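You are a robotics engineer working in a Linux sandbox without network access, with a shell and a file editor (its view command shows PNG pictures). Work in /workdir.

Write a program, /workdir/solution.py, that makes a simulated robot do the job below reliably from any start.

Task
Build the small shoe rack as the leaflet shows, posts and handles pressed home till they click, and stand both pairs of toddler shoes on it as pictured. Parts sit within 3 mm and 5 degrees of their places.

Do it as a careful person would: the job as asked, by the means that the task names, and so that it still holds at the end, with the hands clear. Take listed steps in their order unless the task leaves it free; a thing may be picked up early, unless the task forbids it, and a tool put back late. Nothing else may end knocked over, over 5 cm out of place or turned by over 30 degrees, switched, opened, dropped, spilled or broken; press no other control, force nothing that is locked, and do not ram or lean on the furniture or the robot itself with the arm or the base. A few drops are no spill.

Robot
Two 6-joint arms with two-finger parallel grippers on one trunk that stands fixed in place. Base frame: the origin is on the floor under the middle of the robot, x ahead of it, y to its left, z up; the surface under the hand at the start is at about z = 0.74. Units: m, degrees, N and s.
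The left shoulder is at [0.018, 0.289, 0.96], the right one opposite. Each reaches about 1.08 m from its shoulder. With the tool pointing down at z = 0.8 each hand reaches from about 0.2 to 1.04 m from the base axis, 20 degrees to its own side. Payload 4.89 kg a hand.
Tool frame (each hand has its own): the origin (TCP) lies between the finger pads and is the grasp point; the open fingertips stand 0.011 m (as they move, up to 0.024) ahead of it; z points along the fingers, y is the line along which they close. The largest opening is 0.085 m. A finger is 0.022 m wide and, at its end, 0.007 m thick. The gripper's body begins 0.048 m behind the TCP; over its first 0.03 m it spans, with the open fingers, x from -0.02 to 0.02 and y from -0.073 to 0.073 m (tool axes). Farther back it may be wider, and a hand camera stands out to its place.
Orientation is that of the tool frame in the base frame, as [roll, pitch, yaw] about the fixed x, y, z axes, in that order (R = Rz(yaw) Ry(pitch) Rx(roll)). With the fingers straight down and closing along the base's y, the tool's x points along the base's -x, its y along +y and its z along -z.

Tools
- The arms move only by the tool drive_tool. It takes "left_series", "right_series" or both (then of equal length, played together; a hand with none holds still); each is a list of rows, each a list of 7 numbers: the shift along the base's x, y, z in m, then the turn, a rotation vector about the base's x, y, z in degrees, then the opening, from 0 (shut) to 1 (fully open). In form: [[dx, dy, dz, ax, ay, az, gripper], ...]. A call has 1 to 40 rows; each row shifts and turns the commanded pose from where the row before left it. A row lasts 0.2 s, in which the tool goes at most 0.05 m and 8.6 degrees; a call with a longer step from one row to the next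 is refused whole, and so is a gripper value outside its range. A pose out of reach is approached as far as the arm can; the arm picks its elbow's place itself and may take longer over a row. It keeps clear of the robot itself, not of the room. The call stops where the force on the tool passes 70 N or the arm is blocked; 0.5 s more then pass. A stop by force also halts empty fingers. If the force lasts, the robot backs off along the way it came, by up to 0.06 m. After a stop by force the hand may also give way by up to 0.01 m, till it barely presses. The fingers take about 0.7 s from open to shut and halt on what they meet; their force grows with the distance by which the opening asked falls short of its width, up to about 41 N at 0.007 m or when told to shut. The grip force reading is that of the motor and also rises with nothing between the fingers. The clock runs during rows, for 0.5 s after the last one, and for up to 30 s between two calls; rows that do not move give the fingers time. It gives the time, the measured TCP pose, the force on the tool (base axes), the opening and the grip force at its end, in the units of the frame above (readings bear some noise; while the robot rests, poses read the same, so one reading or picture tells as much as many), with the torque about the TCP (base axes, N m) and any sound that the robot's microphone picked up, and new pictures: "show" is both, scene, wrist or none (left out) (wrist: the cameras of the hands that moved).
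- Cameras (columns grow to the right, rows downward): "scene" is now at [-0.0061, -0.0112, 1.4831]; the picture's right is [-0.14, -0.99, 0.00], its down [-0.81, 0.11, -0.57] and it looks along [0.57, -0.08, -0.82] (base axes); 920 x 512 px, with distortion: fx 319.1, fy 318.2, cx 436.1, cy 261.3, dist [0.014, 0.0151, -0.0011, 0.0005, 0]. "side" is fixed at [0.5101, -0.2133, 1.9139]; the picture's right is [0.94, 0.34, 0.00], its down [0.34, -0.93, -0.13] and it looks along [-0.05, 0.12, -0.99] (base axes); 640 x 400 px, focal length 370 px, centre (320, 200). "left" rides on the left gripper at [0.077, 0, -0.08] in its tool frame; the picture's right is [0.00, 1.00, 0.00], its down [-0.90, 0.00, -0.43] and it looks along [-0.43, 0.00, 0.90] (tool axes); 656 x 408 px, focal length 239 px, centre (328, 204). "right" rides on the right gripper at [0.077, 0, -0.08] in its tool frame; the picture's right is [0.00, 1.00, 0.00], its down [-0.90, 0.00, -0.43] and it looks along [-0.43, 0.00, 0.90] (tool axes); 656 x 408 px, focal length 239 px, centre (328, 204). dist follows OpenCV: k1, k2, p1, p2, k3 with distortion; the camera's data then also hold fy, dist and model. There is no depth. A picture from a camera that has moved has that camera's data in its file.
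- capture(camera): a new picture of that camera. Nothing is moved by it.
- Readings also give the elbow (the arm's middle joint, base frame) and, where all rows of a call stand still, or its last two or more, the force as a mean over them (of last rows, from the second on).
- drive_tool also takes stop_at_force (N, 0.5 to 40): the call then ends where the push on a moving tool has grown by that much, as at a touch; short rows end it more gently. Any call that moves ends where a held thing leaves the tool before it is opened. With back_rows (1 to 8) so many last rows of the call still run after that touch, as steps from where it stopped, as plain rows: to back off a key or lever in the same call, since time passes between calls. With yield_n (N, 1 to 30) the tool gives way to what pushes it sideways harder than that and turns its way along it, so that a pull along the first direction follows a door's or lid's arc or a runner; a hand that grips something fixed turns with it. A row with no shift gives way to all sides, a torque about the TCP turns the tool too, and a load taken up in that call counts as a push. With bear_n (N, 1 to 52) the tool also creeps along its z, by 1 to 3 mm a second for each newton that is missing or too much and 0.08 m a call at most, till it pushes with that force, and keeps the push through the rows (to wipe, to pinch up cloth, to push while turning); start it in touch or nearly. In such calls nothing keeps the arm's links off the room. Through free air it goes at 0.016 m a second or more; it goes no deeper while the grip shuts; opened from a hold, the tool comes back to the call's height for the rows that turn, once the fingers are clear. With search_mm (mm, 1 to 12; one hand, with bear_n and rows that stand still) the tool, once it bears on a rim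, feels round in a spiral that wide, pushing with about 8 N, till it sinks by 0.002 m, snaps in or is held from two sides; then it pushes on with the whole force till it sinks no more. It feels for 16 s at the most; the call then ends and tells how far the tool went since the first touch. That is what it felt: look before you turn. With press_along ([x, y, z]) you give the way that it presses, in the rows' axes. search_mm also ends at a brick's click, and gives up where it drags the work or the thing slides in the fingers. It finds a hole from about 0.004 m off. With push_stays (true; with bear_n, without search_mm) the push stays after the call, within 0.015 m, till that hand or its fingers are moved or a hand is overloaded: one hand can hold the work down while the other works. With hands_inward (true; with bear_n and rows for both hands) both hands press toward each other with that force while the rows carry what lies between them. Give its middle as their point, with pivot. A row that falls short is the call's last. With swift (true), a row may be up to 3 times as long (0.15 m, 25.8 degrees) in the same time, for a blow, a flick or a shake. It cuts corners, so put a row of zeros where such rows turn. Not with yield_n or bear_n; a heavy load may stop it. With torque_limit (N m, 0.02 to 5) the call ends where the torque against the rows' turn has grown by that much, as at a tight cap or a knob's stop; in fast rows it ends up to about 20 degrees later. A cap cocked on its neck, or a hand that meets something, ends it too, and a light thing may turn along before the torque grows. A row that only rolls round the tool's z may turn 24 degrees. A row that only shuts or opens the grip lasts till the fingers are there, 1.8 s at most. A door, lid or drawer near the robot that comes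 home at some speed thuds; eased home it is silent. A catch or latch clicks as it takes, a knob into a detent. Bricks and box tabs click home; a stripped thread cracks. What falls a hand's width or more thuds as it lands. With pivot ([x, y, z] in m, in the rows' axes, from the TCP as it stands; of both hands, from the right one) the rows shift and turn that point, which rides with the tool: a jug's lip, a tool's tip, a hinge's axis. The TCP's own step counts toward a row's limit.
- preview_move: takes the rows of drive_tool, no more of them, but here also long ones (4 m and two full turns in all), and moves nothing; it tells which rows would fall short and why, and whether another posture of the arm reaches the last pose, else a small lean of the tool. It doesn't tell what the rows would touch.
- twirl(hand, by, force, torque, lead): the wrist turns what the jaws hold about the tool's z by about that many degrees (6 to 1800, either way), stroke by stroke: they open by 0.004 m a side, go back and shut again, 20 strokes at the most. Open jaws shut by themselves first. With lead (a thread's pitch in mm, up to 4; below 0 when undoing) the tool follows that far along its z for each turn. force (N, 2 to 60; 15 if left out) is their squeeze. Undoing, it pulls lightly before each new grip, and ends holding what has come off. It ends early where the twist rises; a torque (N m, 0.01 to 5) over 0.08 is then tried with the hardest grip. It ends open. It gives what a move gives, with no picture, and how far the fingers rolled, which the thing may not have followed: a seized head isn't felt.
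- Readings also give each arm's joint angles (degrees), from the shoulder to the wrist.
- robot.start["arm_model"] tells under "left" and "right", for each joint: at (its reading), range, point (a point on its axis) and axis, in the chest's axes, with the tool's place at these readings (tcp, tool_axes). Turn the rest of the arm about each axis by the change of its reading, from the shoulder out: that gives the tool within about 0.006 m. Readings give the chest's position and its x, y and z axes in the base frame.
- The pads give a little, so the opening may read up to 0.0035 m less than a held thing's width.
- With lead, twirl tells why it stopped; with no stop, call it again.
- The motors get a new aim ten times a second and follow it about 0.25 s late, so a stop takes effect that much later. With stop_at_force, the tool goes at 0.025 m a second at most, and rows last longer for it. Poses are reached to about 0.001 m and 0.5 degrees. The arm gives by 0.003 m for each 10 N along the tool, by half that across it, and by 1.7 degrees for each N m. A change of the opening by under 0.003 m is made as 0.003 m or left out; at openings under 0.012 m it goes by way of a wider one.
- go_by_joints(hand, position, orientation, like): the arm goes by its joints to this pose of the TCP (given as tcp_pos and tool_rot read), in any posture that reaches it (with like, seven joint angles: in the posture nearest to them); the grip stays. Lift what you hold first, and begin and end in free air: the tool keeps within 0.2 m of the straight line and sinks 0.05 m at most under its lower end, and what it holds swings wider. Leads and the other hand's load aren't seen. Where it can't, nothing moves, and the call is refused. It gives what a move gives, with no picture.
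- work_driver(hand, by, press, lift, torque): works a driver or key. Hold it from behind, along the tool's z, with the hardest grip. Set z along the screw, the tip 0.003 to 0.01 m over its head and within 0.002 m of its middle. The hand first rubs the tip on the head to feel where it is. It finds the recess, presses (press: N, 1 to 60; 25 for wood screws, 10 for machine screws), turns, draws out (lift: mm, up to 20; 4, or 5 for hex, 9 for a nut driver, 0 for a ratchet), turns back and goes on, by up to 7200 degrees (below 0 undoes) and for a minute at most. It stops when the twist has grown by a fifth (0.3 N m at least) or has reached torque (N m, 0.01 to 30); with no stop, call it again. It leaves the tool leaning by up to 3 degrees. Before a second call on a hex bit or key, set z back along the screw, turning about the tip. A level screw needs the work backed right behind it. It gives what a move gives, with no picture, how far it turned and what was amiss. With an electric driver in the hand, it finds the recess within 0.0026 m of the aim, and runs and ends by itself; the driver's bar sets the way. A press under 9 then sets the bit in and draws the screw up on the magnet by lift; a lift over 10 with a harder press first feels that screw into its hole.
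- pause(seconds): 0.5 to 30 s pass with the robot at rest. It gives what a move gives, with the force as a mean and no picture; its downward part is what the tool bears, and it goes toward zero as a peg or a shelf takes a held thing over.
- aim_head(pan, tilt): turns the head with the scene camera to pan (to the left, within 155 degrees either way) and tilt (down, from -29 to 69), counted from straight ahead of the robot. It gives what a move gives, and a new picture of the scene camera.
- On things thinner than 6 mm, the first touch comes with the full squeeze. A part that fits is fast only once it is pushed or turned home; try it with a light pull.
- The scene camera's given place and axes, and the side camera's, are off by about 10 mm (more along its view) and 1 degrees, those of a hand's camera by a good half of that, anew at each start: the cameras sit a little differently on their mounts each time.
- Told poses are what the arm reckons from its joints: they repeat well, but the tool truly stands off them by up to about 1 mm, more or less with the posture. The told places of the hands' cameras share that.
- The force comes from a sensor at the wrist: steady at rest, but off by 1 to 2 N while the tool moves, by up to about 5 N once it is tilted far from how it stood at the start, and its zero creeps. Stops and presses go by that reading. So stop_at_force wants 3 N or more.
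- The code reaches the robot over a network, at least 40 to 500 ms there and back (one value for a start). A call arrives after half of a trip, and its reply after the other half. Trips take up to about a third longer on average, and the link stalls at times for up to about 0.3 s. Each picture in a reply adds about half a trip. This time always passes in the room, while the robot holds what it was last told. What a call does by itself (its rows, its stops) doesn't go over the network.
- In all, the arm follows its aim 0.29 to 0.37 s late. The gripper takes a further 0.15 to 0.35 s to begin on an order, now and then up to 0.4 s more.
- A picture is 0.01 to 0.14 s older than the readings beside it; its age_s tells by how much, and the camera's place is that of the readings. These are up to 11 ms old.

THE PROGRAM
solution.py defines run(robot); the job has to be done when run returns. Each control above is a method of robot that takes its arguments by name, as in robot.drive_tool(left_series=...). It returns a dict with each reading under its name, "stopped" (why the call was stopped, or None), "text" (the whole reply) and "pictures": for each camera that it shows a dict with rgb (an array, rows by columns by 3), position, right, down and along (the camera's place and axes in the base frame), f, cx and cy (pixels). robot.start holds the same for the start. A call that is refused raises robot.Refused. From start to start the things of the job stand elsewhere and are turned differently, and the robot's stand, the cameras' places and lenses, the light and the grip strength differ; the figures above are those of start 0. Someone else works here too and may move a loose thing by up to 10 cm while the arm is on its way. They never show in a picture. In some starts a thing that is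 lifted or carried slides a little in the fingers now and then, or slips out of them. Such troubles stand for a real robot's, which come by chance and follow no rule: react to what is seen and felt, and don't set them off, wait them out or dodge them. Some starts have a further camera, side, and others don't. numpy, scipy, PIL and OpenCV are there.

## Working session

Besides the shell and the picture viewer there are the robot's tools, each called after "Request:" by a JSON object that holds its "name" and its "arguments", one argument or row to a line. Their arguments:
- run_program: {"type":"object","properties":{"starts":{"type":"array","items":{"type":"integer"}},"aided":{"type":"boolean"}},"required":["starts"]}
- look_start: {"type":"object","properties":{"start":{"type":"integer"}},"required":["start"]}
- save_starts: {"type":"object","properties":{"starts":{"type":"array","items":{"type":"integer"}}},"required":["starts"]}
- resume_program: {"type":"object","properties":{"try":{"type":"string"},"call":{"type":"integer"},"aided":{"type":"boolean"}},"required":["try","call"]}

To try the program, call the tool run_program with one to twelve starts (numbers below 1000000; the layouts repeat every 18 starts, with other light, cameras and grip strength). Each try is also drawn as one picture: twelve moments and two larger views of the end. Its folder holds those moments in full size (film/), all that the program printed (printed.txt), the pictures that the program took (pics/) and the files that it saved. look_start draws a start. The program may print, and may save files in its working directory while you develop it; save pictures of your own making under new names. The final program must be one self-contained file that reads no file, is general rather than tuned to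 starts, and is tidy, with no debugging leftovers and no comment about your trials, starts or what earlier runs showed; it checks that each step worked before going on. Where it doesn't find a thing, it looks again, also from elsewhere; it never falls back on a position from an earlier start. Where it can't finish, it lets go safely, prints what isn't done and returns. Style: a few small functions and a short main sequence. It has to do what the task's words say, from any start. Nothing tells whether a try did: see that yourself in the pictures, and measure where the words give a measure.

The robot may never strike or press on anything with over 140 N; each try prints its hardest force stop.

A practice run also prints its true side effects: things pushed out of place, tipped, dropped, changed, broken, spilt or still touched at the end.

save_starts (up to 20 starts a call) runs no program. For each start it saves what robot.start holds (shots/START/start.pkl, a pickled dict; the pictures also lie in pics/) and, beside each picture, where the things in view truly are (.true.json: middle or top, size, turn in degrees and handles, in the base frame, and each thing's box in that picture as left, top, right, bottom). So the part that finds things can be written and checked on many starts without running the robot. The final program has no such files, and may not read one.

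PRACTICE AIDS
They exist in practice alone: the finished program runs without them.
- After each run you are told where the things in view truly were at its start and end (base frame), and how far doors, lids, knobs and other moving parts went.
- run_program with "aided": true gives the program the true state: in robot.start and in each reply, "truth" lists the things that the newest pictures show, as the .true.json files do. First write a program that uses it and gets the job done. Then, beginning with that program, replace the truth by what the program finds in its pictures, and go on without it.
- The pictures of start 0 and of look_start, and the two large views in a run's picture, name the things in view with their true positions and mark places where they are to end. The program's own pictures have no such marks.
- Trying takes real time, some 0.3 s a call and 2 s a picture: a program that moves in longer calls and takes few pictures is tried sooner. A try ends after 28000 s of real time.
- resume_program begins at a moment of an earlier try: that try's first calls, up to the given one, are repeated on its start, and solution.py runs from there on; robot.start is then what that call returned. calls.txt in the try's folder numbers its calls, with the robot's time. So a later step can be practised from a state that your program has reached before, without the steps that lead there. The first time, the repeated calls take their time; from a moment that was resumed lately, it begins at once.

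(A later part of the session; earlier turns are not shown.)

View /workdir/v/g0.png

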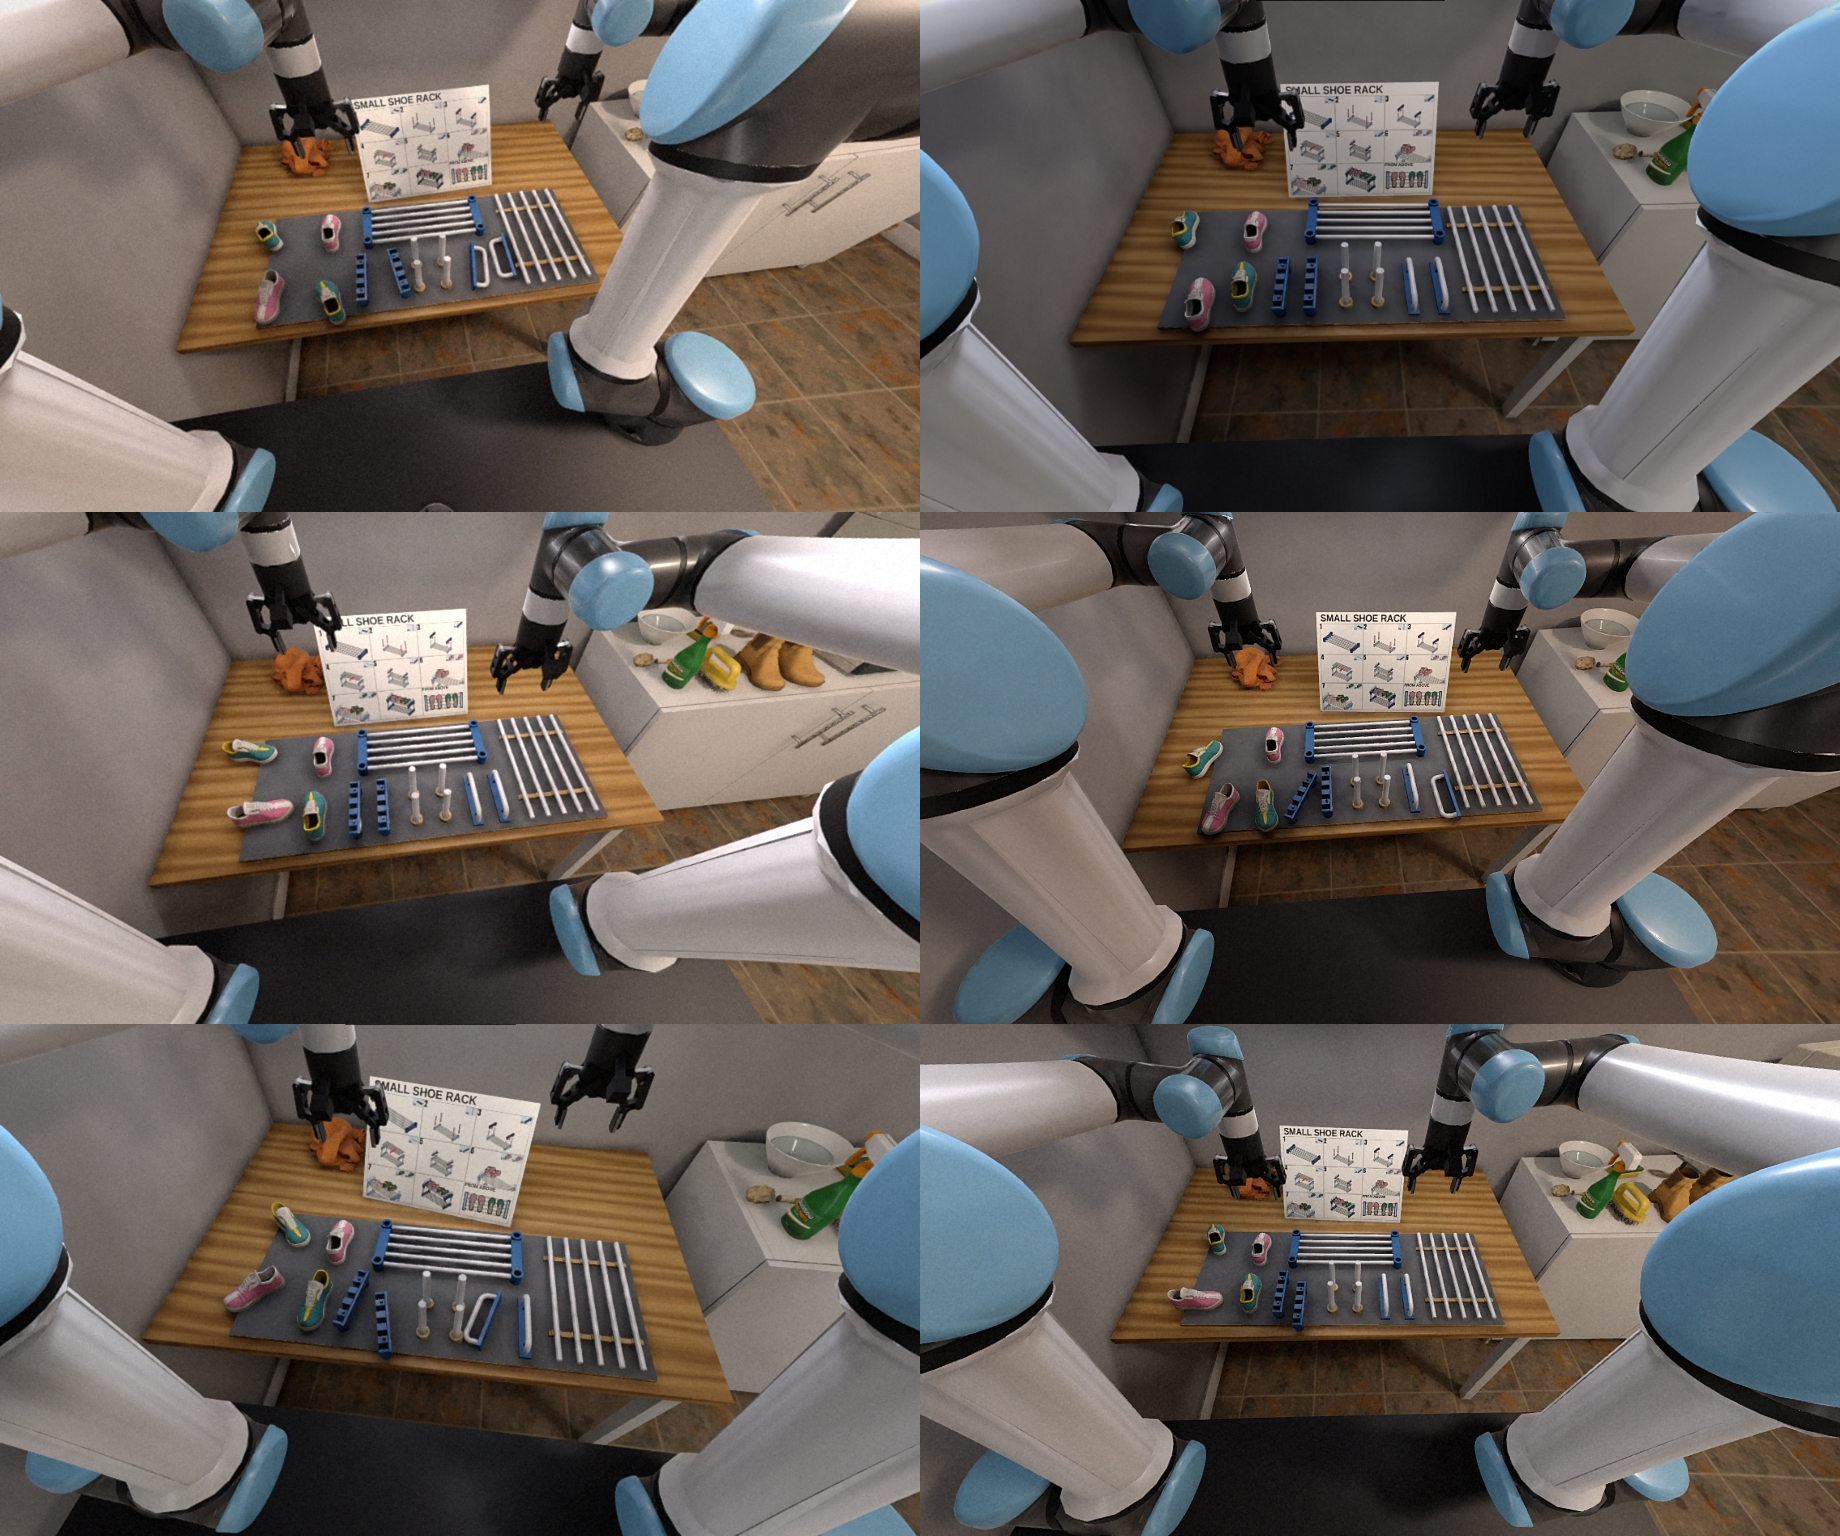

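View /workdir/v/g1.png

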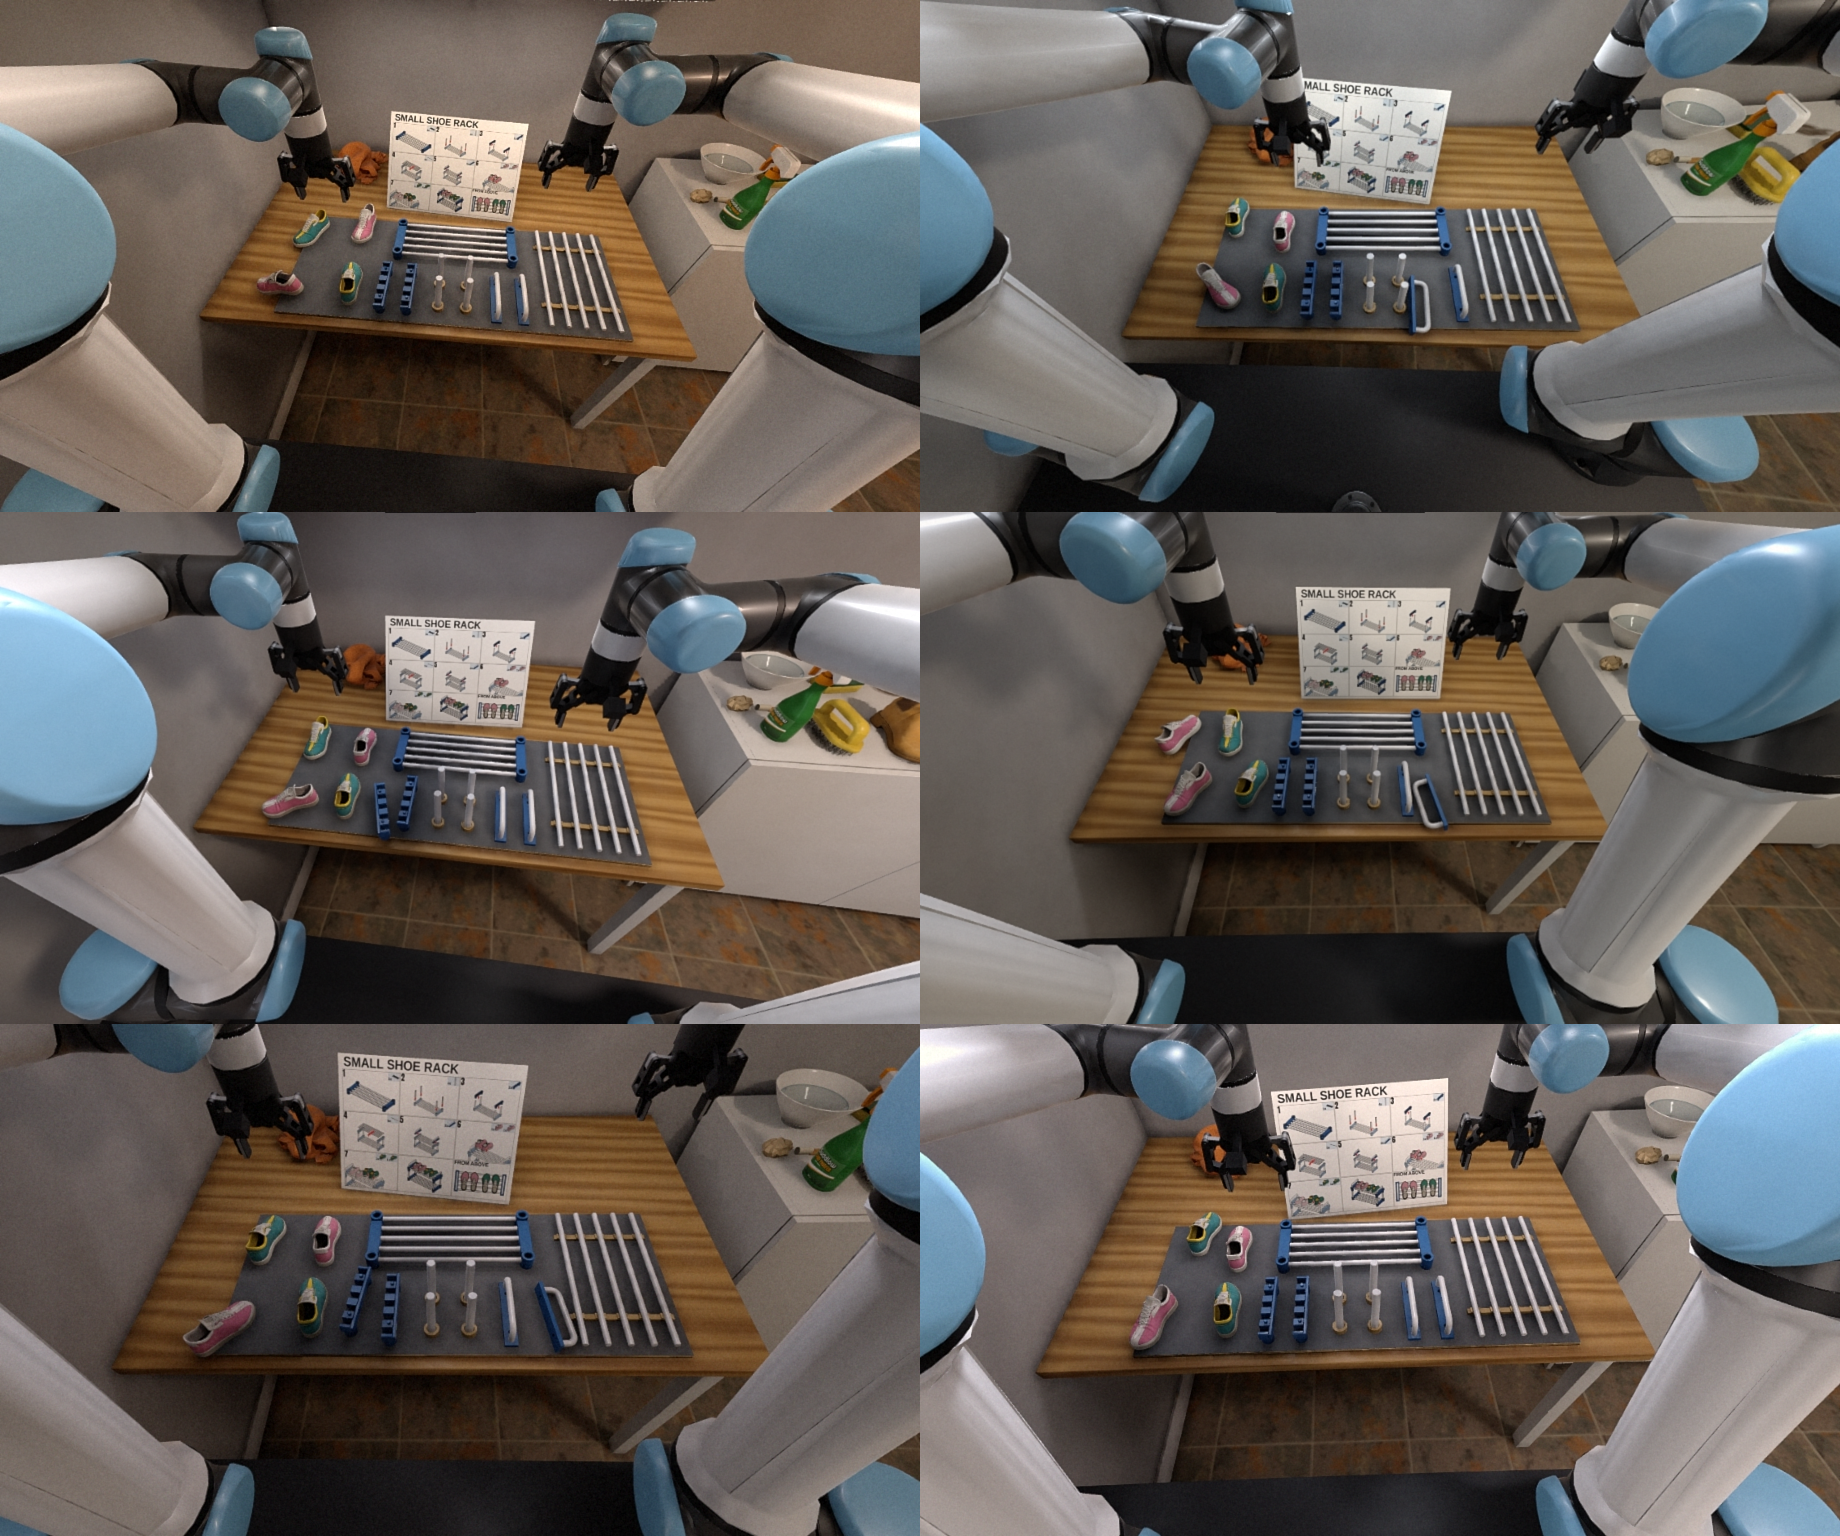

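View /workdir/v/g2.png

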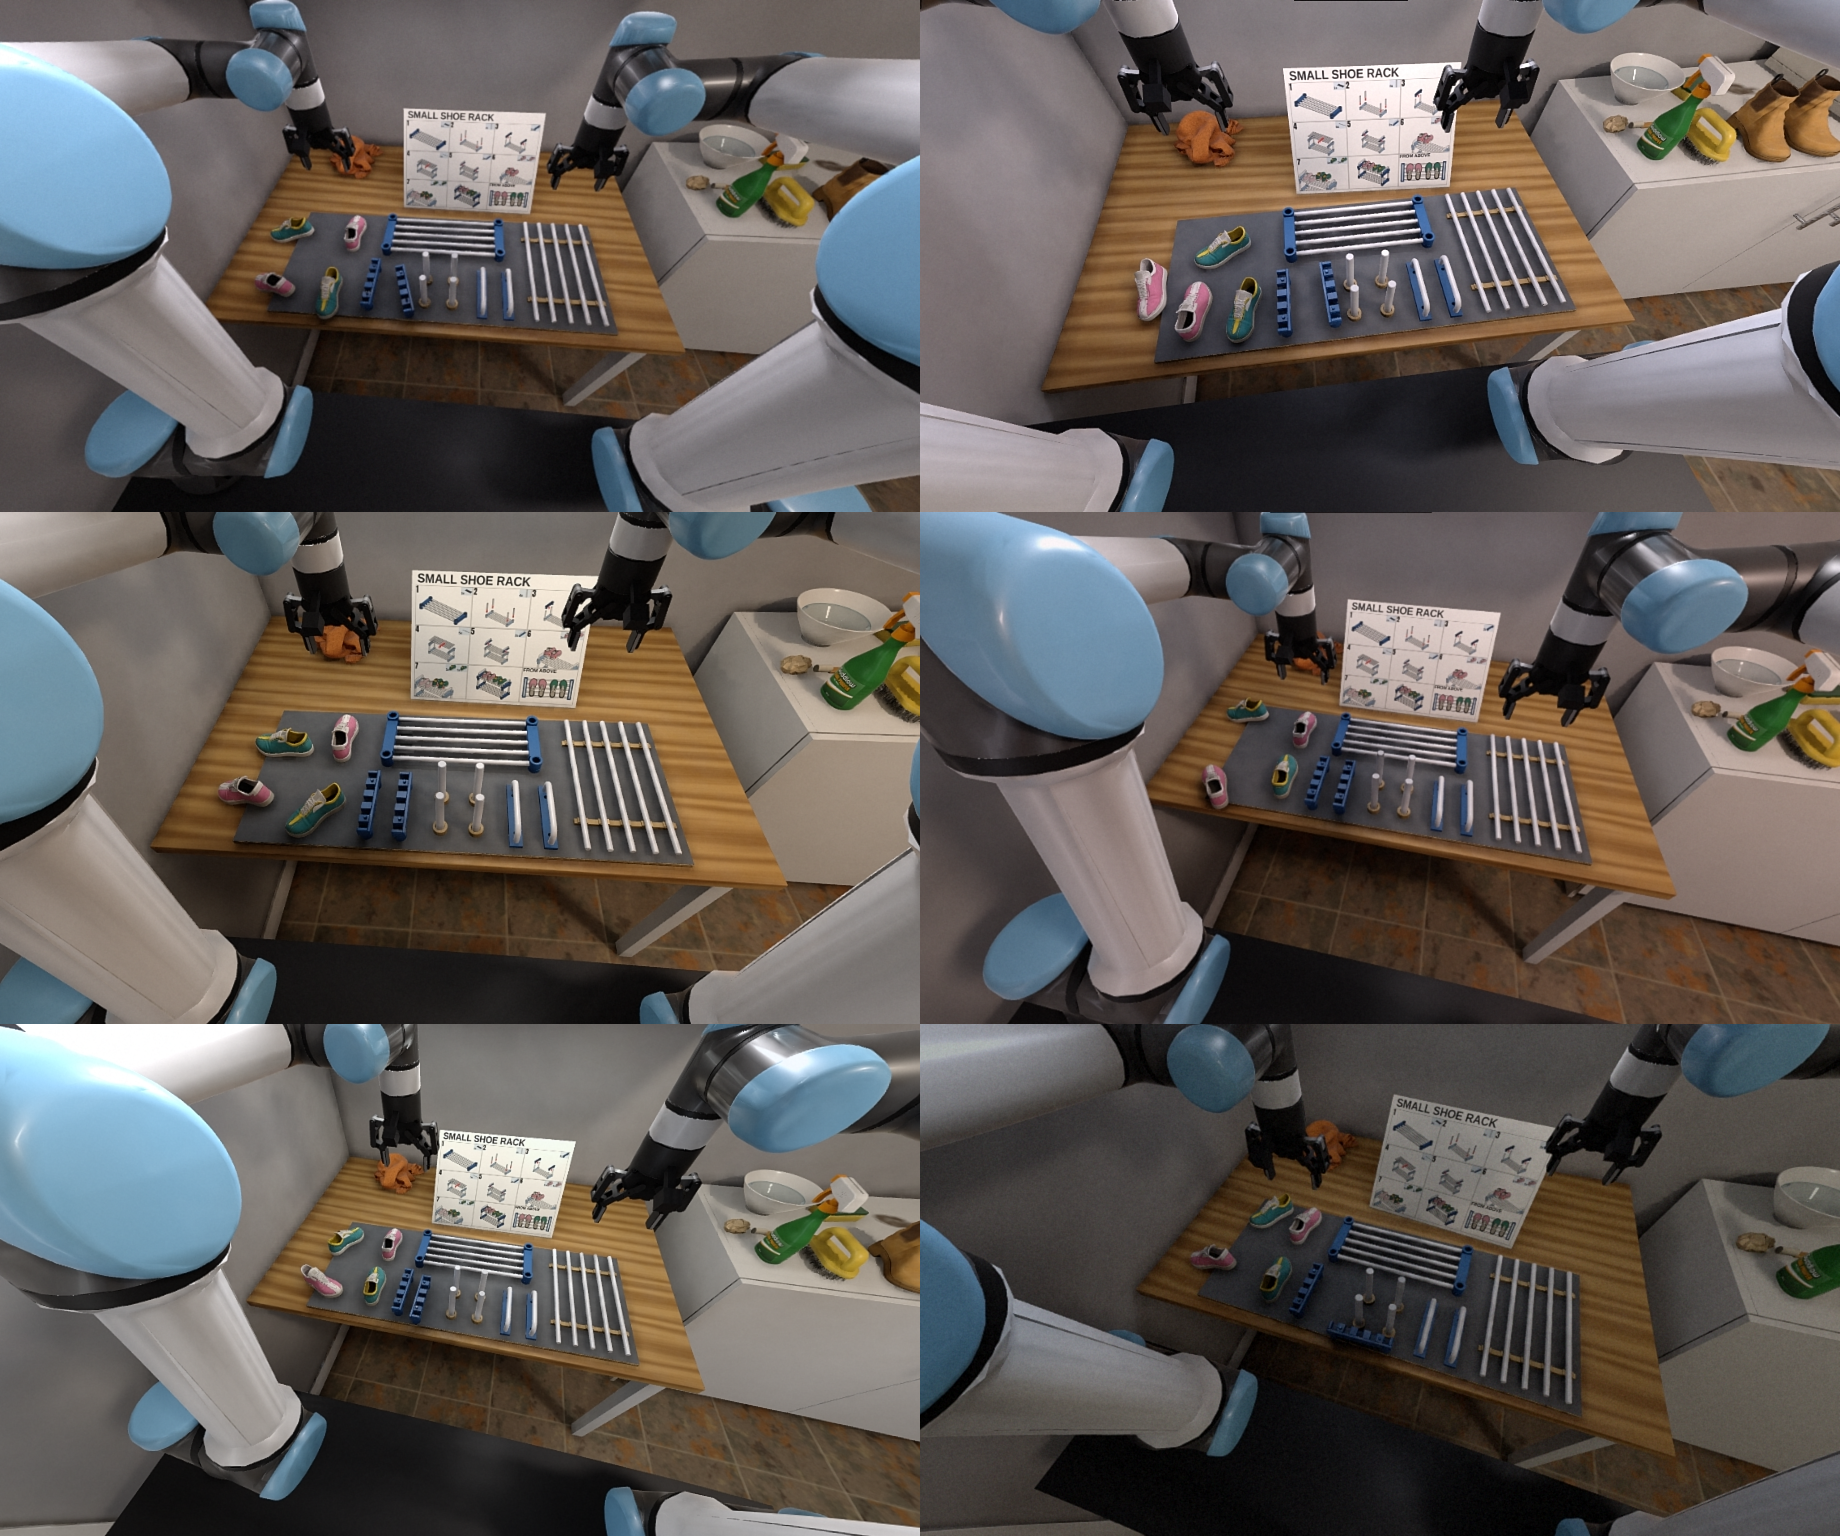

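```bash
cd /workdir; python3 -c "
import json,pickle
for s in range(18):
    seen={}
    for c in ['scene','left','right','side']:
        try: t=json.load(open(f'shots/{s}/pics/000_{c}.true.json'))
        except: continue
        for th in t['things']:
            seen[(th['name'],tuple(th['centre']))]=th
    out=[]; did=set()
    for k,th in sorted(seen.items()):
        n=th['name']
        if n in('rack post','shelf rod'):
            if n in did: continue
            did.add(n)
        nn=''.join(w[0] for w in n.split()[:2])
        out.append('%s(%d,%d|%d%s)'%(nn,th['centre'][0]*1000,th['centre'][1]*1000,th['yaw'],' t%d'%th['tilt'] if th['tilt'] else ''))
    print(s,' '.join(out), set(k[0] for k in seen)-{'bottom tier','end rail','rack post','shelf rod','left pink toddler shoe','right pink toddler shoe','left teal toddler shoe','right teal toddler shoe'})
"
```

```text
0 bt(638,-65|-90) er(453,118|-90) er(460,21|100) lp(638,210|4) lt(657,396|30 t14) rp(412,-101|-90) rp(434,355|170) rt(404,201|21) sr(548,-484|0) set()
1 bt(715,-55|-91) er(503,100|-90) er(503,168|-90) lp(688,260|4) lt(702,446|14 t17) rp(462,-51|-90) rp(466,350|8) rt(513,261|7) sr(598,-434|0) set()
2 bt(588,-65|-90) er(403,50|-90) er(403,118|-90) lp(588,210|4) lt(624,406|-100 t8) rp(362,-101|-90) rp(424,341|-80) rt(405,219|7) sr(498,-484|0) set()
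3 bt(638,-65|-90) er(437,118|-113) er(453,50|-90) lp(638,210|4) lt(602,413|-20 t15) rp(412,-101|-90) rp(416,329|155) rt(416,212|-174) sr(548,-484|0) set()
4 bt(588,35|-90) er(365,156|-76) er(418,235|-99) lp(588,310|4) lt(618,442|-132) rp(362,-1|-90) rp(419,463|131) rt(405,317|174) sr(498,-384|0) set()
5 bt(692,-9|-91) er(469,120|-91) er(510,177|-91) lp(697,265|3) lt(742,418|22) rp(465,-41|-91) rp(494,411|-87) rt(522,269|6) sr(595,-427|-1) set()
6 bt(738,-15|-90) er(553,100|-90) er(553,168|-90) lp(782,267|173) lt(744,422|155) rp(512,-51|-90) rp(536,447|79 t12) rt(563,260|7) sr(648,-434|0) set()
7 bt(543,-52|-89) er(356,128|-89) er(357,60|-89) lp(539,222|5) lt(588,363|7) rp(317,-19|-89) rp(358,356|-134) rt(364,221|8) sr(457,-346|1) set()
8 bt(688,35|-90) er(472,209|107) er(503,150|-90) lp(688,310|4) lt(693,447|179) rp(462,-1|-90) rp(473,445|114) rt(513,310|7) sr(598,-384|0) set()
9 bt(693,-26|-90) er(508,90|-90) er(509,158|-90) lp(689,452|-22 t15) lt(680,310|-179) rp(466,-61|-90) rp(496,379|149) rt(523,233|-12) sr(600,-445|0) set()
10 bt(638,-15|-90) er(453,100|-90) er(472,170|-98) lp(638,260|4) lt(641,393|-5) rp(412,-51|-90) rp(413,421|-37) rt(463,261|7) sr(548,-434|0) set()
11 bt(688,-15|-90) er(503,100|-90) er(503,168|-90) lp(688,260|4) lt(741,350|-7) rp(462,-51|-90) rp(488,407|160) rt(513,260|7) sr(598,-434|0) set()
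12 bt(641,41|-90) er(441,132|-72) er(456,223|-90) lp(641,315|4) lt(634,517|99 t10) rp(415,4|-90) rp(438,496|68 t14) rt(416,330|179) sr(552,-379|0) set()
13 bt(543,-87|-89) er(357,94|-89) er(366,-6|94) lp(424,389|-180 t12) lt(516,237|117) rp(317,-53|-89) rp(365,287|-5) rt(348,180|161) sr(456,-381|1) set()
14 bt(635,3|-90) er(448,185|-90) er(449,117|-90) lp(633,278|4) lt(600,412|86) rp(408,37|-90) rp(464,462|74 t13) rt(424,294|134) sr(546,-249|0) set()
15 bt(739,50|-89) er(552,231|-89) er(553,163|-89) lp(736,325|5) lt(771,516|88 t12) rp(513,12|-89) rp(493,480|35) rt(560,324|8) sr(652,-202|1) set()
16 bt(685,37|-89) er(484,162|90) er(498,217|-89) lp(682,311|5) lt(665,461|-24) rp(459,70|-89) rp(479,461|-110) rt(507,310|8) sr(599,-258|1) set()
17 bt(587,98|-91) er(323,124|-179) er(405,284|-91) lp(610,378|-5) lt(621,489|143) rp(360,66|-91) rp(422,568|90 t12) rt(417,377|6) sr(490,-319|-1) set()
```

Request:
{"name": "look_start", "arguments": {
  "start": 1
}}

```text
time_s: 0.0
left_tcp_pos: [0.5762, 0.1555, 1.0972]
left_tool_rot: [-180.0, 0.0, -179.9]
left_ft_force: [0.0, 0.0, 0.0]
left_moment: [0.0, 0.0, 0.0]
left_width: 0.0853
left_finger_force: 0.0
left_joint angles: [13.8, 10.1, 0.0, 85.6, 95.7, 90.0, 13.8]
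left_elbow: [0.1301, 0.3962, 1.3781]
right_tcp_pos: [0.6487, -0.2955, 1.0687]
right_tool_rot: [180.0, 0.0, 180.0]
right_ft_force: [0.0, 0.0, 0.0]
right_moment: [0.0, 0.0, 0.0]
right_width: 0.0853
right_finger_force: 0.1
right_joint angles: [-0.9, 13.5, 0.0, 85.6, 99.2, 90.0, -0.9]
right_elbow: [0.1601, -0.4151, 1.373]
chest position: [0.0001, -0.0, 0.9599]
chest axes: [[1.0, 0.0004, 0.0], [-0.0004, 1.0, 0.0], [0.0, 0.0, 1.0]]
head pan, tilt: [0.2, 50.4]
pictures: runs/002_start1/pics/000_scene.png, runs/002_start1/pics/000_right.png, runs/002_start1/pics/000_left.png, runs/002_start1/pics/000_side.png
```

```bash
cd /workdir; mkdir -p dev; cat > dev/base.py <<'EOF'
import numpy as np, cv2, pickle, json
from scipy.spatial.transform import Rotation as Rot
np.set_printoptions(precision=4, suppress=True, linewidth=200)
def R_of(rpy): return Rot.from_euler('xyz', rpy, degrees=True).as_matrix()
def rz(a): return Rot.from_euler('z', a, degrees=True).as_matrix()
def ry(a): return Rot.from_euler('y', a, degrees=True).as_matrix()
def rx(a): return Rot.from_euler('x', a, degrees=True).as_matrix()
DOWN = np.diag([-1., 1, -1])
class Bot:
    def __init__(s, robot):
        s.r = robot; s.last = robot.start; s.g = {h: min(1, robot.start[h+'_width']/0.085) for h in ('left','right')}; s.n=0
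    def pos(s, h): return np.array(s.last[h+'_tcp_pos'], float)
    def rot(s, h): return R_of(s.last[h+'_tool_rot'])
    def drive(s, h, rows, **kw):
        s.last = s.r.drive_tool(**{h+'_series': [[float(v) for v in r] for r in rows]}, **kw)
        s.g[h] = rows[-1][6]
        return s.last
    def go(s, h, p=None, R=None, g=None, step=0.04, turn=8.0, hold=0, **kw):
        p0, R0 = s.pos(h), s.rot(h)
        d = np.zeros(3) if p is None else np.array(p)-p0
        w = np.zeros(3) if R is None else Rot.from_matrix(R@R0.T).as_rotvec(degrees=True)
        n = max(1, int(np.ceil(max(np.linalg.norm(d)/step, np.linalg.norm(w)/turn))))
        g = s.g[h] if g is None else g
        rows = [[*(d/n), *(w/n), g]]*n + [[0]*6+[g]]*hold
        for i in range(0, len(rows), 40):
            r = s.drive(h, rows[i:i+40], **kw)
            if r['stopped']: print('STOPPED', r['stopped']); break
        return r
    def shot(s, cam, name):
        r = s.r.capture(camera=cam)
        pic = r['pictures'][cam]
        pickle.dump(dict(pic=pic, truth=r.get('truth'), state={k:v for k,v in s.last.items() if k not in('pictures',)}), open(name+'.pkl','wb'))
        return pic
EOF
cat > dev/e1.py <<'EOF'
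def run(robot):
    b = Bot(robot)
    print(robot.start.get('truth'))
    r = b.go('left', [0.5,0.3,1.1], DOWN); print(r['text']); print(r.keys())
    # leaflet
    for i,(p,pitch) in enumerate([([0.66,-0.07,1.0],-50),([0.72,-0.0,0.98],-60),([0.72,-0.14,0.98],-60),([0.70,-0.14,0.90],-55),([0.70,-0.0,0.90],-55)]):
        r = b.go('right', p, ry(pitch)@DOWN); print(r['right_tcp_pos'], r['right_tool_rot'], r['right_joint angles'], r['stopped'], r['time_s'])
        b.shot('right', f'leaf{i}')
    b.go('right', [0.62,-0.1,1.0], DOWN)
    for i,p in enumerate([[0.66,-0.23,0.85],[0.66,-0.23,0.92],[0.5,-0.22,0.92],[0.48,-0.22,0.84],[0.48,-0.22,0.95],[0.5,-0.06,0.95],[0.5,-0.4,0.95]]):
        r = b.go('right', p, DOWN); print(r['right_tcp_pos'], r['right_tool_rot'], r['stopped'], r['time_s'])
        b.shot('right', f'r{i}')
    for i,p in enumerate([[0.5,0.1,0.95],[0.48,0.118,0.83],[0.48,0.07,0.85],[0.48,0.2,0.88],[0.66,0.2,0.88]]):
        r = b.go('left', p, DOWN); print(r['left_tcp_pos'], r['left_tool_rot'], r['stopped'], r['time_s'])
        b.shot('left', f'l{i}')
    r = robot.capture(camera='left'); print(r.keys()); print(r['text']); print(r.get('truth'))
EOF
cat dev/base.py dev/e1.py > solution.py
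```

```text
(no output)
```

Request:
{"name": "run_program", "arguments": {
  "starts": [0],
  "aided": true
}}

```text
start 0: the program ran to its end; ended at 44 s after 37 calls; force stops 0; side effects: none; picture: runs/003_start0/film.png
truly, at the start (base frame, m): bottom tier middle [0.638, -0.065, 0.767], turned -90.0 degrees; end rail middle [0.46, 0.021, 0.773], turned 100.0 degrees; end rail middle [0.453, 0.118, 0.773], turned -90.0 degrees; shelf rod middle [0.548, -0.316, 0.763], turned 0.0 degrees; shelf rod middle [0.548, -0.358, 0.763], turned 0.0 degrees; shelf rod middle [0.548, -0.4, 0.763], turned 0.0 degrees; shelf rod middle [0.548, -0.442, 0.763], turned 0.0 degrees; shelf rod middle [0.548, -0.484, 0.763], turned 0.0 degrees; left pink toddler shoe middle [0.638, 0.21, 0.783], turned 4.0 degrees; right pink toddler shoe middle [0.434, 0.355, 0.783], turned 170.0 degrees; left teal toddler shoe middle [0.657, 0.396, 0.781], turned 30.0 degrees; right teal toddler shoe middle [0.404, 0.201, 0.783], turned 21.0 degrees; rack post middle [0.412, -0.029, 0.812], turned -90.0 degrees; rack post middle [0.484, -0.029, 0.812], turned -90.0 degrees; rack post middle [0.412, -0.101, 0.812], turned -90.0 degrees; rack post middle [0.484, -0.101, 0.812], turned -90.0 degrees
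truly, at the end (base frame, m): bottom tier middle [0.638, -0.065, 0.767], turned -90.0 degrees; end rail middle [0.46, 0.021, 0.773], turned 100.0 degrees; end rail middle [0.453, 0.118, 0.773], turned -90.0 degrees; shelf rod middle [0.548, -0.316, 0.763], turned 0.0 degrees; shelf rod middle [0.548, -0.358, 0.763], turned 0.0 degrees; shelf rod middle [0.548, -0.4, 0.763], turned 0.0 degrees; shelf rod middle [0.548, -0.442, 0.763], turned 0.0 degrees; shelf rod middle [0.548, -0.484, 0.763], turned 0.0 degrees; left pink toddler shoe middle [0.638, 0.21, 0.783], turned 4.0 degrees; right pink toddler shoe middle [0.434, 0.355, 0.783], turned 170.0 degrees; left teal toddler shoe middle [0.657, 0.396, 0.781], turned 30.0 degrees; right teal toddler shoe middle [0.404, 0.201, 0.783], turned 21.0 degrees; rack post middle [0.412, -0.029, 0.812], turned -90.0 degrees; rack post middle [0.484, -0.029, 0.812], turned -90.0 degrees; rack post middle [0.412, -0.101, 0.812], turned -90.0 degrees; rack post middle [0.484, -0.101, 0.812], turned -90.0 degrees
None 38.1
[0.4799, 0.2003, 0.8802] [-179.8, 0.0, -180.0] None 40.3
[0.6607, 0.1997, 0.88] [-179.7, -0.1, -180.0] None 42.6
dict_keys(['stopped', 'text', 'taken', 'truth', 'pictures'])
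taken
[{'name': 'bottom tier', 'centre': [0.638, -0.065, 0.767], 'size': [0.358, 0.148, 0.034], 'yaw': -90.0, 'tilt': 0, 'foot_top_z': [0.75, 0.784]}, {'name': 'end rail', 'centre': [0.46, 0.021, 0.773], 'size': [0.026, 0.148, 0.046], 'yaw': 100.0, 'tilt': 0, 'foot_top_z': [0.75, 0.795]}, {'name': 'end rail', 'centre': [0.453, 0.118, 0.773], 'size': [0.026, 0.148, 0.046], 'yaw': -90.0, 'tilt': 0, 'foot_top_z': [0.75, 0.795]}, {'name': 'shelf rod', 'centre': [0.548, -0.316, 0.763], 'size': [0.342, 0.011, 0.011], 'yaw': 0.0, 'tilt': 0, 'foot_top_z': [0.758, 0.769]}, {'name': 'shelf rod', 'centre': [0.548, -0.358, 0.763], 'size': [0.342, 0.011, 0.011], 'yaw': 0.0, 'tilt': 0, 'foot_top_z': [0.758, 0.769]}, {'name': 'shelf rod', 'centre': [0.548, -0.4, 0.763], 'size': [0.342, 0.011, 0.011], 'yaw': 0.0, 'tilt': 0, 'foot_top_z': [0.758, 0.769]}, {'name': 'shelf rod', 'centre': [0.548, -0.442, 0.763], 'size': [0.342, 0.011, 0.011], 'yaw': 0.0, 'tilt': 0, 'foot_top_z': [0.758, 0.769]}, {'name': 'shelf rod', 'centre': [0.548, -0.484, 0.763], 'size': [0.342, 0.011, 0.011], 'yaw': 0.0, 'tilt': 0, 'foot_top_z': [0.758, 0.769]}, {'name': 'left pink toddler shoe', 'centre': [0.638, 0.21, 0.783], 'size': [0.135, 0.057, 0.066], 'yaw': 4.0, 'tilt': 0, 'foot_top_z': [0.75, 0.816]}, {'name': 'right pink toddler shoe', 'centre': [0.434, 0.355, 0.783], 'size': [0.135, 0.057, 0.066], 'yaw': 170.0, 'tilt': 0, 'foot_top_z': [0.75, 0.816]}, {'name': 'left teal toddler shoe', 'centre': [0.657, 0.396, 0.781], 'size': [0.135, 0.057, 0.066], 'yaw': 30.0, 'tilt': 14, 'foot_top_z': [0.735, 0.827]}, {'name': 'right teal toddler shoe', 'centre': [0.404, 0.201, 0.783], 'size': [0.135, 0.057, 0.066], 'yaw': 21.0, 'tilt': 0, 'foot_top_z': [0.75, 0.816]}, {'name': 'rack post', 'centre': [0.412, -0.029, 0.812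], 'size': [0.016, 0.016, 0.125], 'yaw': -90.0, 'tilt': 0, 'foot_top_z': [0.75, 0.875]}, {'name': 'rack post', 'centre': [0.484, -0.029, 0.812], 'size': [0.016, 0.016, 0.125], 'yaw': -90.0, 'tilt': 0, 'foot_top_z': [0.75, 0.875]}, {'name': 'rack post', 'centre': [0.412, -0.101, 0.812], 'size': [0.016, 0.016, 0.125], 'yaw': -90.0, 'tilt': 0, 'foot_top_z': [0.75, 0.875]}, {'name': 'rack post', 'centre': [0.484, -0.101, 0.812], 'size': [0.016, 0.016, 0.125], 'yaw': -90.0, 'tilt': 0, 'foot_top_z': [0.75, 0.875]}]
```

```bash
cd /workdir; ls runs/003_start0 runs/003_start0/pics; cut -c1-400 runs/003_start0/printed.txt | head -50; cat runs/003_start0/calls.txt | head; cat > dev/mont.py <<'EOF'
import sys,pickle,numpy as np
from PIL import Image
# usage: mont.py out cols scale files...
out,cols,sc=sys.argv[1],int(sys.argv[2]),float(sys.argv[3])
ims=[]
for f in sys.argv[4:]:
    if f.endswith('.pkl'): im=Image.fromarray(pickle.load(open(f,'rb'))['pic']['rgb']).rotate(180)
    else:
        im=Image.open(f).convert('RGB')
        if f.endswith('_left.png') or f.endswith('_right.png'): im=im.rotate(180)
    ims.append(im.resize((int(im.width*sc),int(im.height*sc)),Image.LANCZOS))
w=max(i.width for i in ims);h=max(i.height for i in ims)
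W=Image.new('RGB',(w*cols,h*((len(ims)+cols-1)//cols)))
for i,im in enumerate(ims): W.paste(im,((i%cols)*w,(i//cols)*h))
W.save(out)
EOF
python3 dev/mont.py v/a.png 2 1.5 runs/003_start0/leaf[1-4].pkl; python3 dev/mont.py v/b.png 2 1.5 runs/003_start0/r[0,2,3,4].pkl;  python3 dev/mont.py v/c.png 2 1.5 runs/003_start0/l[1-4].pkl
```

```text
runs/003_start0:
calls.txt
film
film.png
l0.pkl
l1.pkl
l2.pkl
l3.pkl
l4.pkl
leaf0.pkl
leaf1.pkl
leaf2.pkl
leaf3.pkl
leaf4.pkl
pics
printed.txt
r0.pkl
r1.pkl
r2.pkl
r3.pkl
r4.pkl
r5.pkl
r6.pkl
solution.py

runs/003_start0/pics:
000_left.json
000_left.png
000_right.json
000_right.png
000_scene.json
000_scene.png
000_side.json
000_side.png
003_right.json
003_right.png
006_right.json
006_right.png
008_right.json
008_right.png
011_right.json
011_right.png
013_right.json
013_right.png
017_right.json
017_right.png
019_right.json
019_right.png
022_right.json
022_right.png
024_right.json
024_right.png
026_right.json
026_right.png
029_right.json
029_right.png
031_right.json
031_right.png
034_left.json
034_left.png
036_left.json
036_left.png
038_left.json
038_left.png
041_left.json
041_left.png
043_left.json
043_left.png
044_left.json
044_left.png
[{'name': 'bottom tier', 'centre': [0.638, -0.065, 0.767], 'size': [0.358, 0.148, 0.034], 'yaw': -90.0, 'tilt': 0, 'foot_top_z': [0.75, 0.784]}, {'name': 'end rail', 'centre': [0.46, 0.021, 0.773], 'size': [0.026, 0.148, 0.046], 'yaw': 100.0, 'tilt': 0, 'foot_top_z': [0.75, 0.795]}, {'name': 'end rail', 'centre': [0.453, 0.118, 0.773], 'size': [0.026, 0.148, 0.046], 'yaw': -90.0, 'tilt': 0, 'foot_
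time_s: 1.9
left_tcp_pos: [0.4995, 0.2993, 1.0999]
left_tool_rot: [-179.8, 0.1, 180.0]
left_ft_force: [0.0, 0.3, -0.1]
left_moment: [-0.03, -0.01, 0.0]
left_width: 0.0851
left_finger_force: 0.1
left_joint angles: [-1.9, -7.4, 0.0, 103.2, 95.8, 89.8, -1.9]
left_elbow: [0.0058, 0.4109, 1.3808]
right_tcp_pos: [0.6785, -0.4275, 1.0448]
right_tool_rot: [-180.0, 0.0, -180.0]
right_ft_force: [-0.1, 0.2, 0.1]
right_moment: [-0.04, -0.01, 0.01]
right_width: 0.0851
right_finger_force: 0.0
right_joint angles: [-13.2, 16.5, 0.0, 85.4, 101.9, 90.0, -13.2]
right_elbow: [0.179, -0.4408, 1.368]
left joints allow a turn about the tool's z of: [170.0, -170.0]
chest position: [-0.0, 0.0003, 0.96]
chest axes: [[1.0, 0.0001, 0.0], [-0.0001, 1.0, -0.0001], [0.0, 0.0001, 1.0]]
head pan, tilt: [-8.0, 55.1]
dict_keys(['stopped', 'text', 'time_s', 'left_tcp_pos', 'left_tool_rot', 'left_ft_force', 'left_moment', 'left_width', 'left_finger_force', 'left_joint angles', 'left_elbow', 'right_tcp_pos', 'right_tool_rot', 'right_ft_force', 'right_moment', 'right_width', 'right_finger_force', 'right_joint angles', 'right_elbow', "left joints allow a turn about the tool's z of", 'chest position', 'chest axes', 
[0.66, -0.0694, 1.0001] [180.0, 49.7, 179.7] [26.0, 23.6, 0.0, 109.1, 179.3, 109.7, 17.7] None 4.8
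[0.7205, -0.0002, 0.98] [-179.7, 60.0, -179.6] [30.4, 38.6, 0.0, 95.8, 190.7, 116.0, 16.1] None 6.8
[0.7199, -0.1404, 0.9797] [-179.8, 60.2, -179.6] [17.1, 31.2, 0.0, 110.9, 201.2, 104.6, 8.5] None 8.9
[0.7003, -0.14, 0.9002] [179.7, 55.2, 179.6] [17.5, 36.9, 0.0, 113.9, 204.8, 104.4, 10.5] None 10.8
[0.6997, 0.0003, 0.8998] [179.9, 55.0, 180.0] [30.8, 43.1, 0.0, 99.0, 193.0, 114.7, 18.9] None 13.1
[0.6603, -0.2296, 0.85] [-179.7, -0.3, 179.9] None 18.0
[0.6599, -0.2304, 0.92] [179.8, -0.1, -179.6] None 19.7
[0.5002, -0.2202, 0.9202] [-179.8, 0.2, 179.9] None 22.1
[0.4798, -0.2191, 0.8398] [179.8, -0.1, 179.9] None 24.0
[0.4805, -0.2199, 0.9496] [-179.8, 0.3, 179.9] None 26.0
[0.4996, -0.0597, 0.95] [-179.9, -0.4, 179.9] None 28.3
[0.5001, -0.4007, 0.9503] [179.8, 0.2, 180.0] None 31.4
[0.5001, 0.1004, 0.9499] [179.9, 0.0, -180.0] None 34.2
[0.481, 0.1176, 0.8307] [180.0, 0.0, -180.0] None 36.3
[0.479, 0.0699, 0.8492] [179.9, 0.0, -180.0] None 38.1
[0.4799, 0.2003, 0.8802] [-179.8, 0.0, -180.0] None 40.3
[0.6607, 0.1997, 0.88] [-179.7, -0.1, -180.0] None 42.6
dict_keys(['stopped', 'text', 'taken', 'truth', 'pictures'])
taken
[{'name': 'bottom tier', 'centre': [0.638, -0.065, 0.767], 'size': [0.358, 0.148, 0.034], 'yaw': -90.0, 'tilt': 0, 'foot_top_z': [0.75, 0.784]}, {'name': 'end rail', 'centre': [0.46, 0.021, 0.773], 'size': [0.026, 0.148, 0.046], 'yaw': 100.0, 'tilt': 0, 'foot_top_z': [0.75, 0.795]}, {'name': 'end rail', 'centre': [0.453, 0.118, 0.773], 'size': [0.026, 0.148, 0.046], 'yaw': -90.0, 'tilt': 0, 'foot_
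1 1.9 s drive_tool
2 4.8 s drive_tool
3 5.1 s capture
4 6.8 s drive_tool
5 7.0 s capture
6 8.9 s drive_tool
7 9.2 s capture
8 10.8 s drive_tool
9 11.1 s capture
10 13.1 s drive_tool
```

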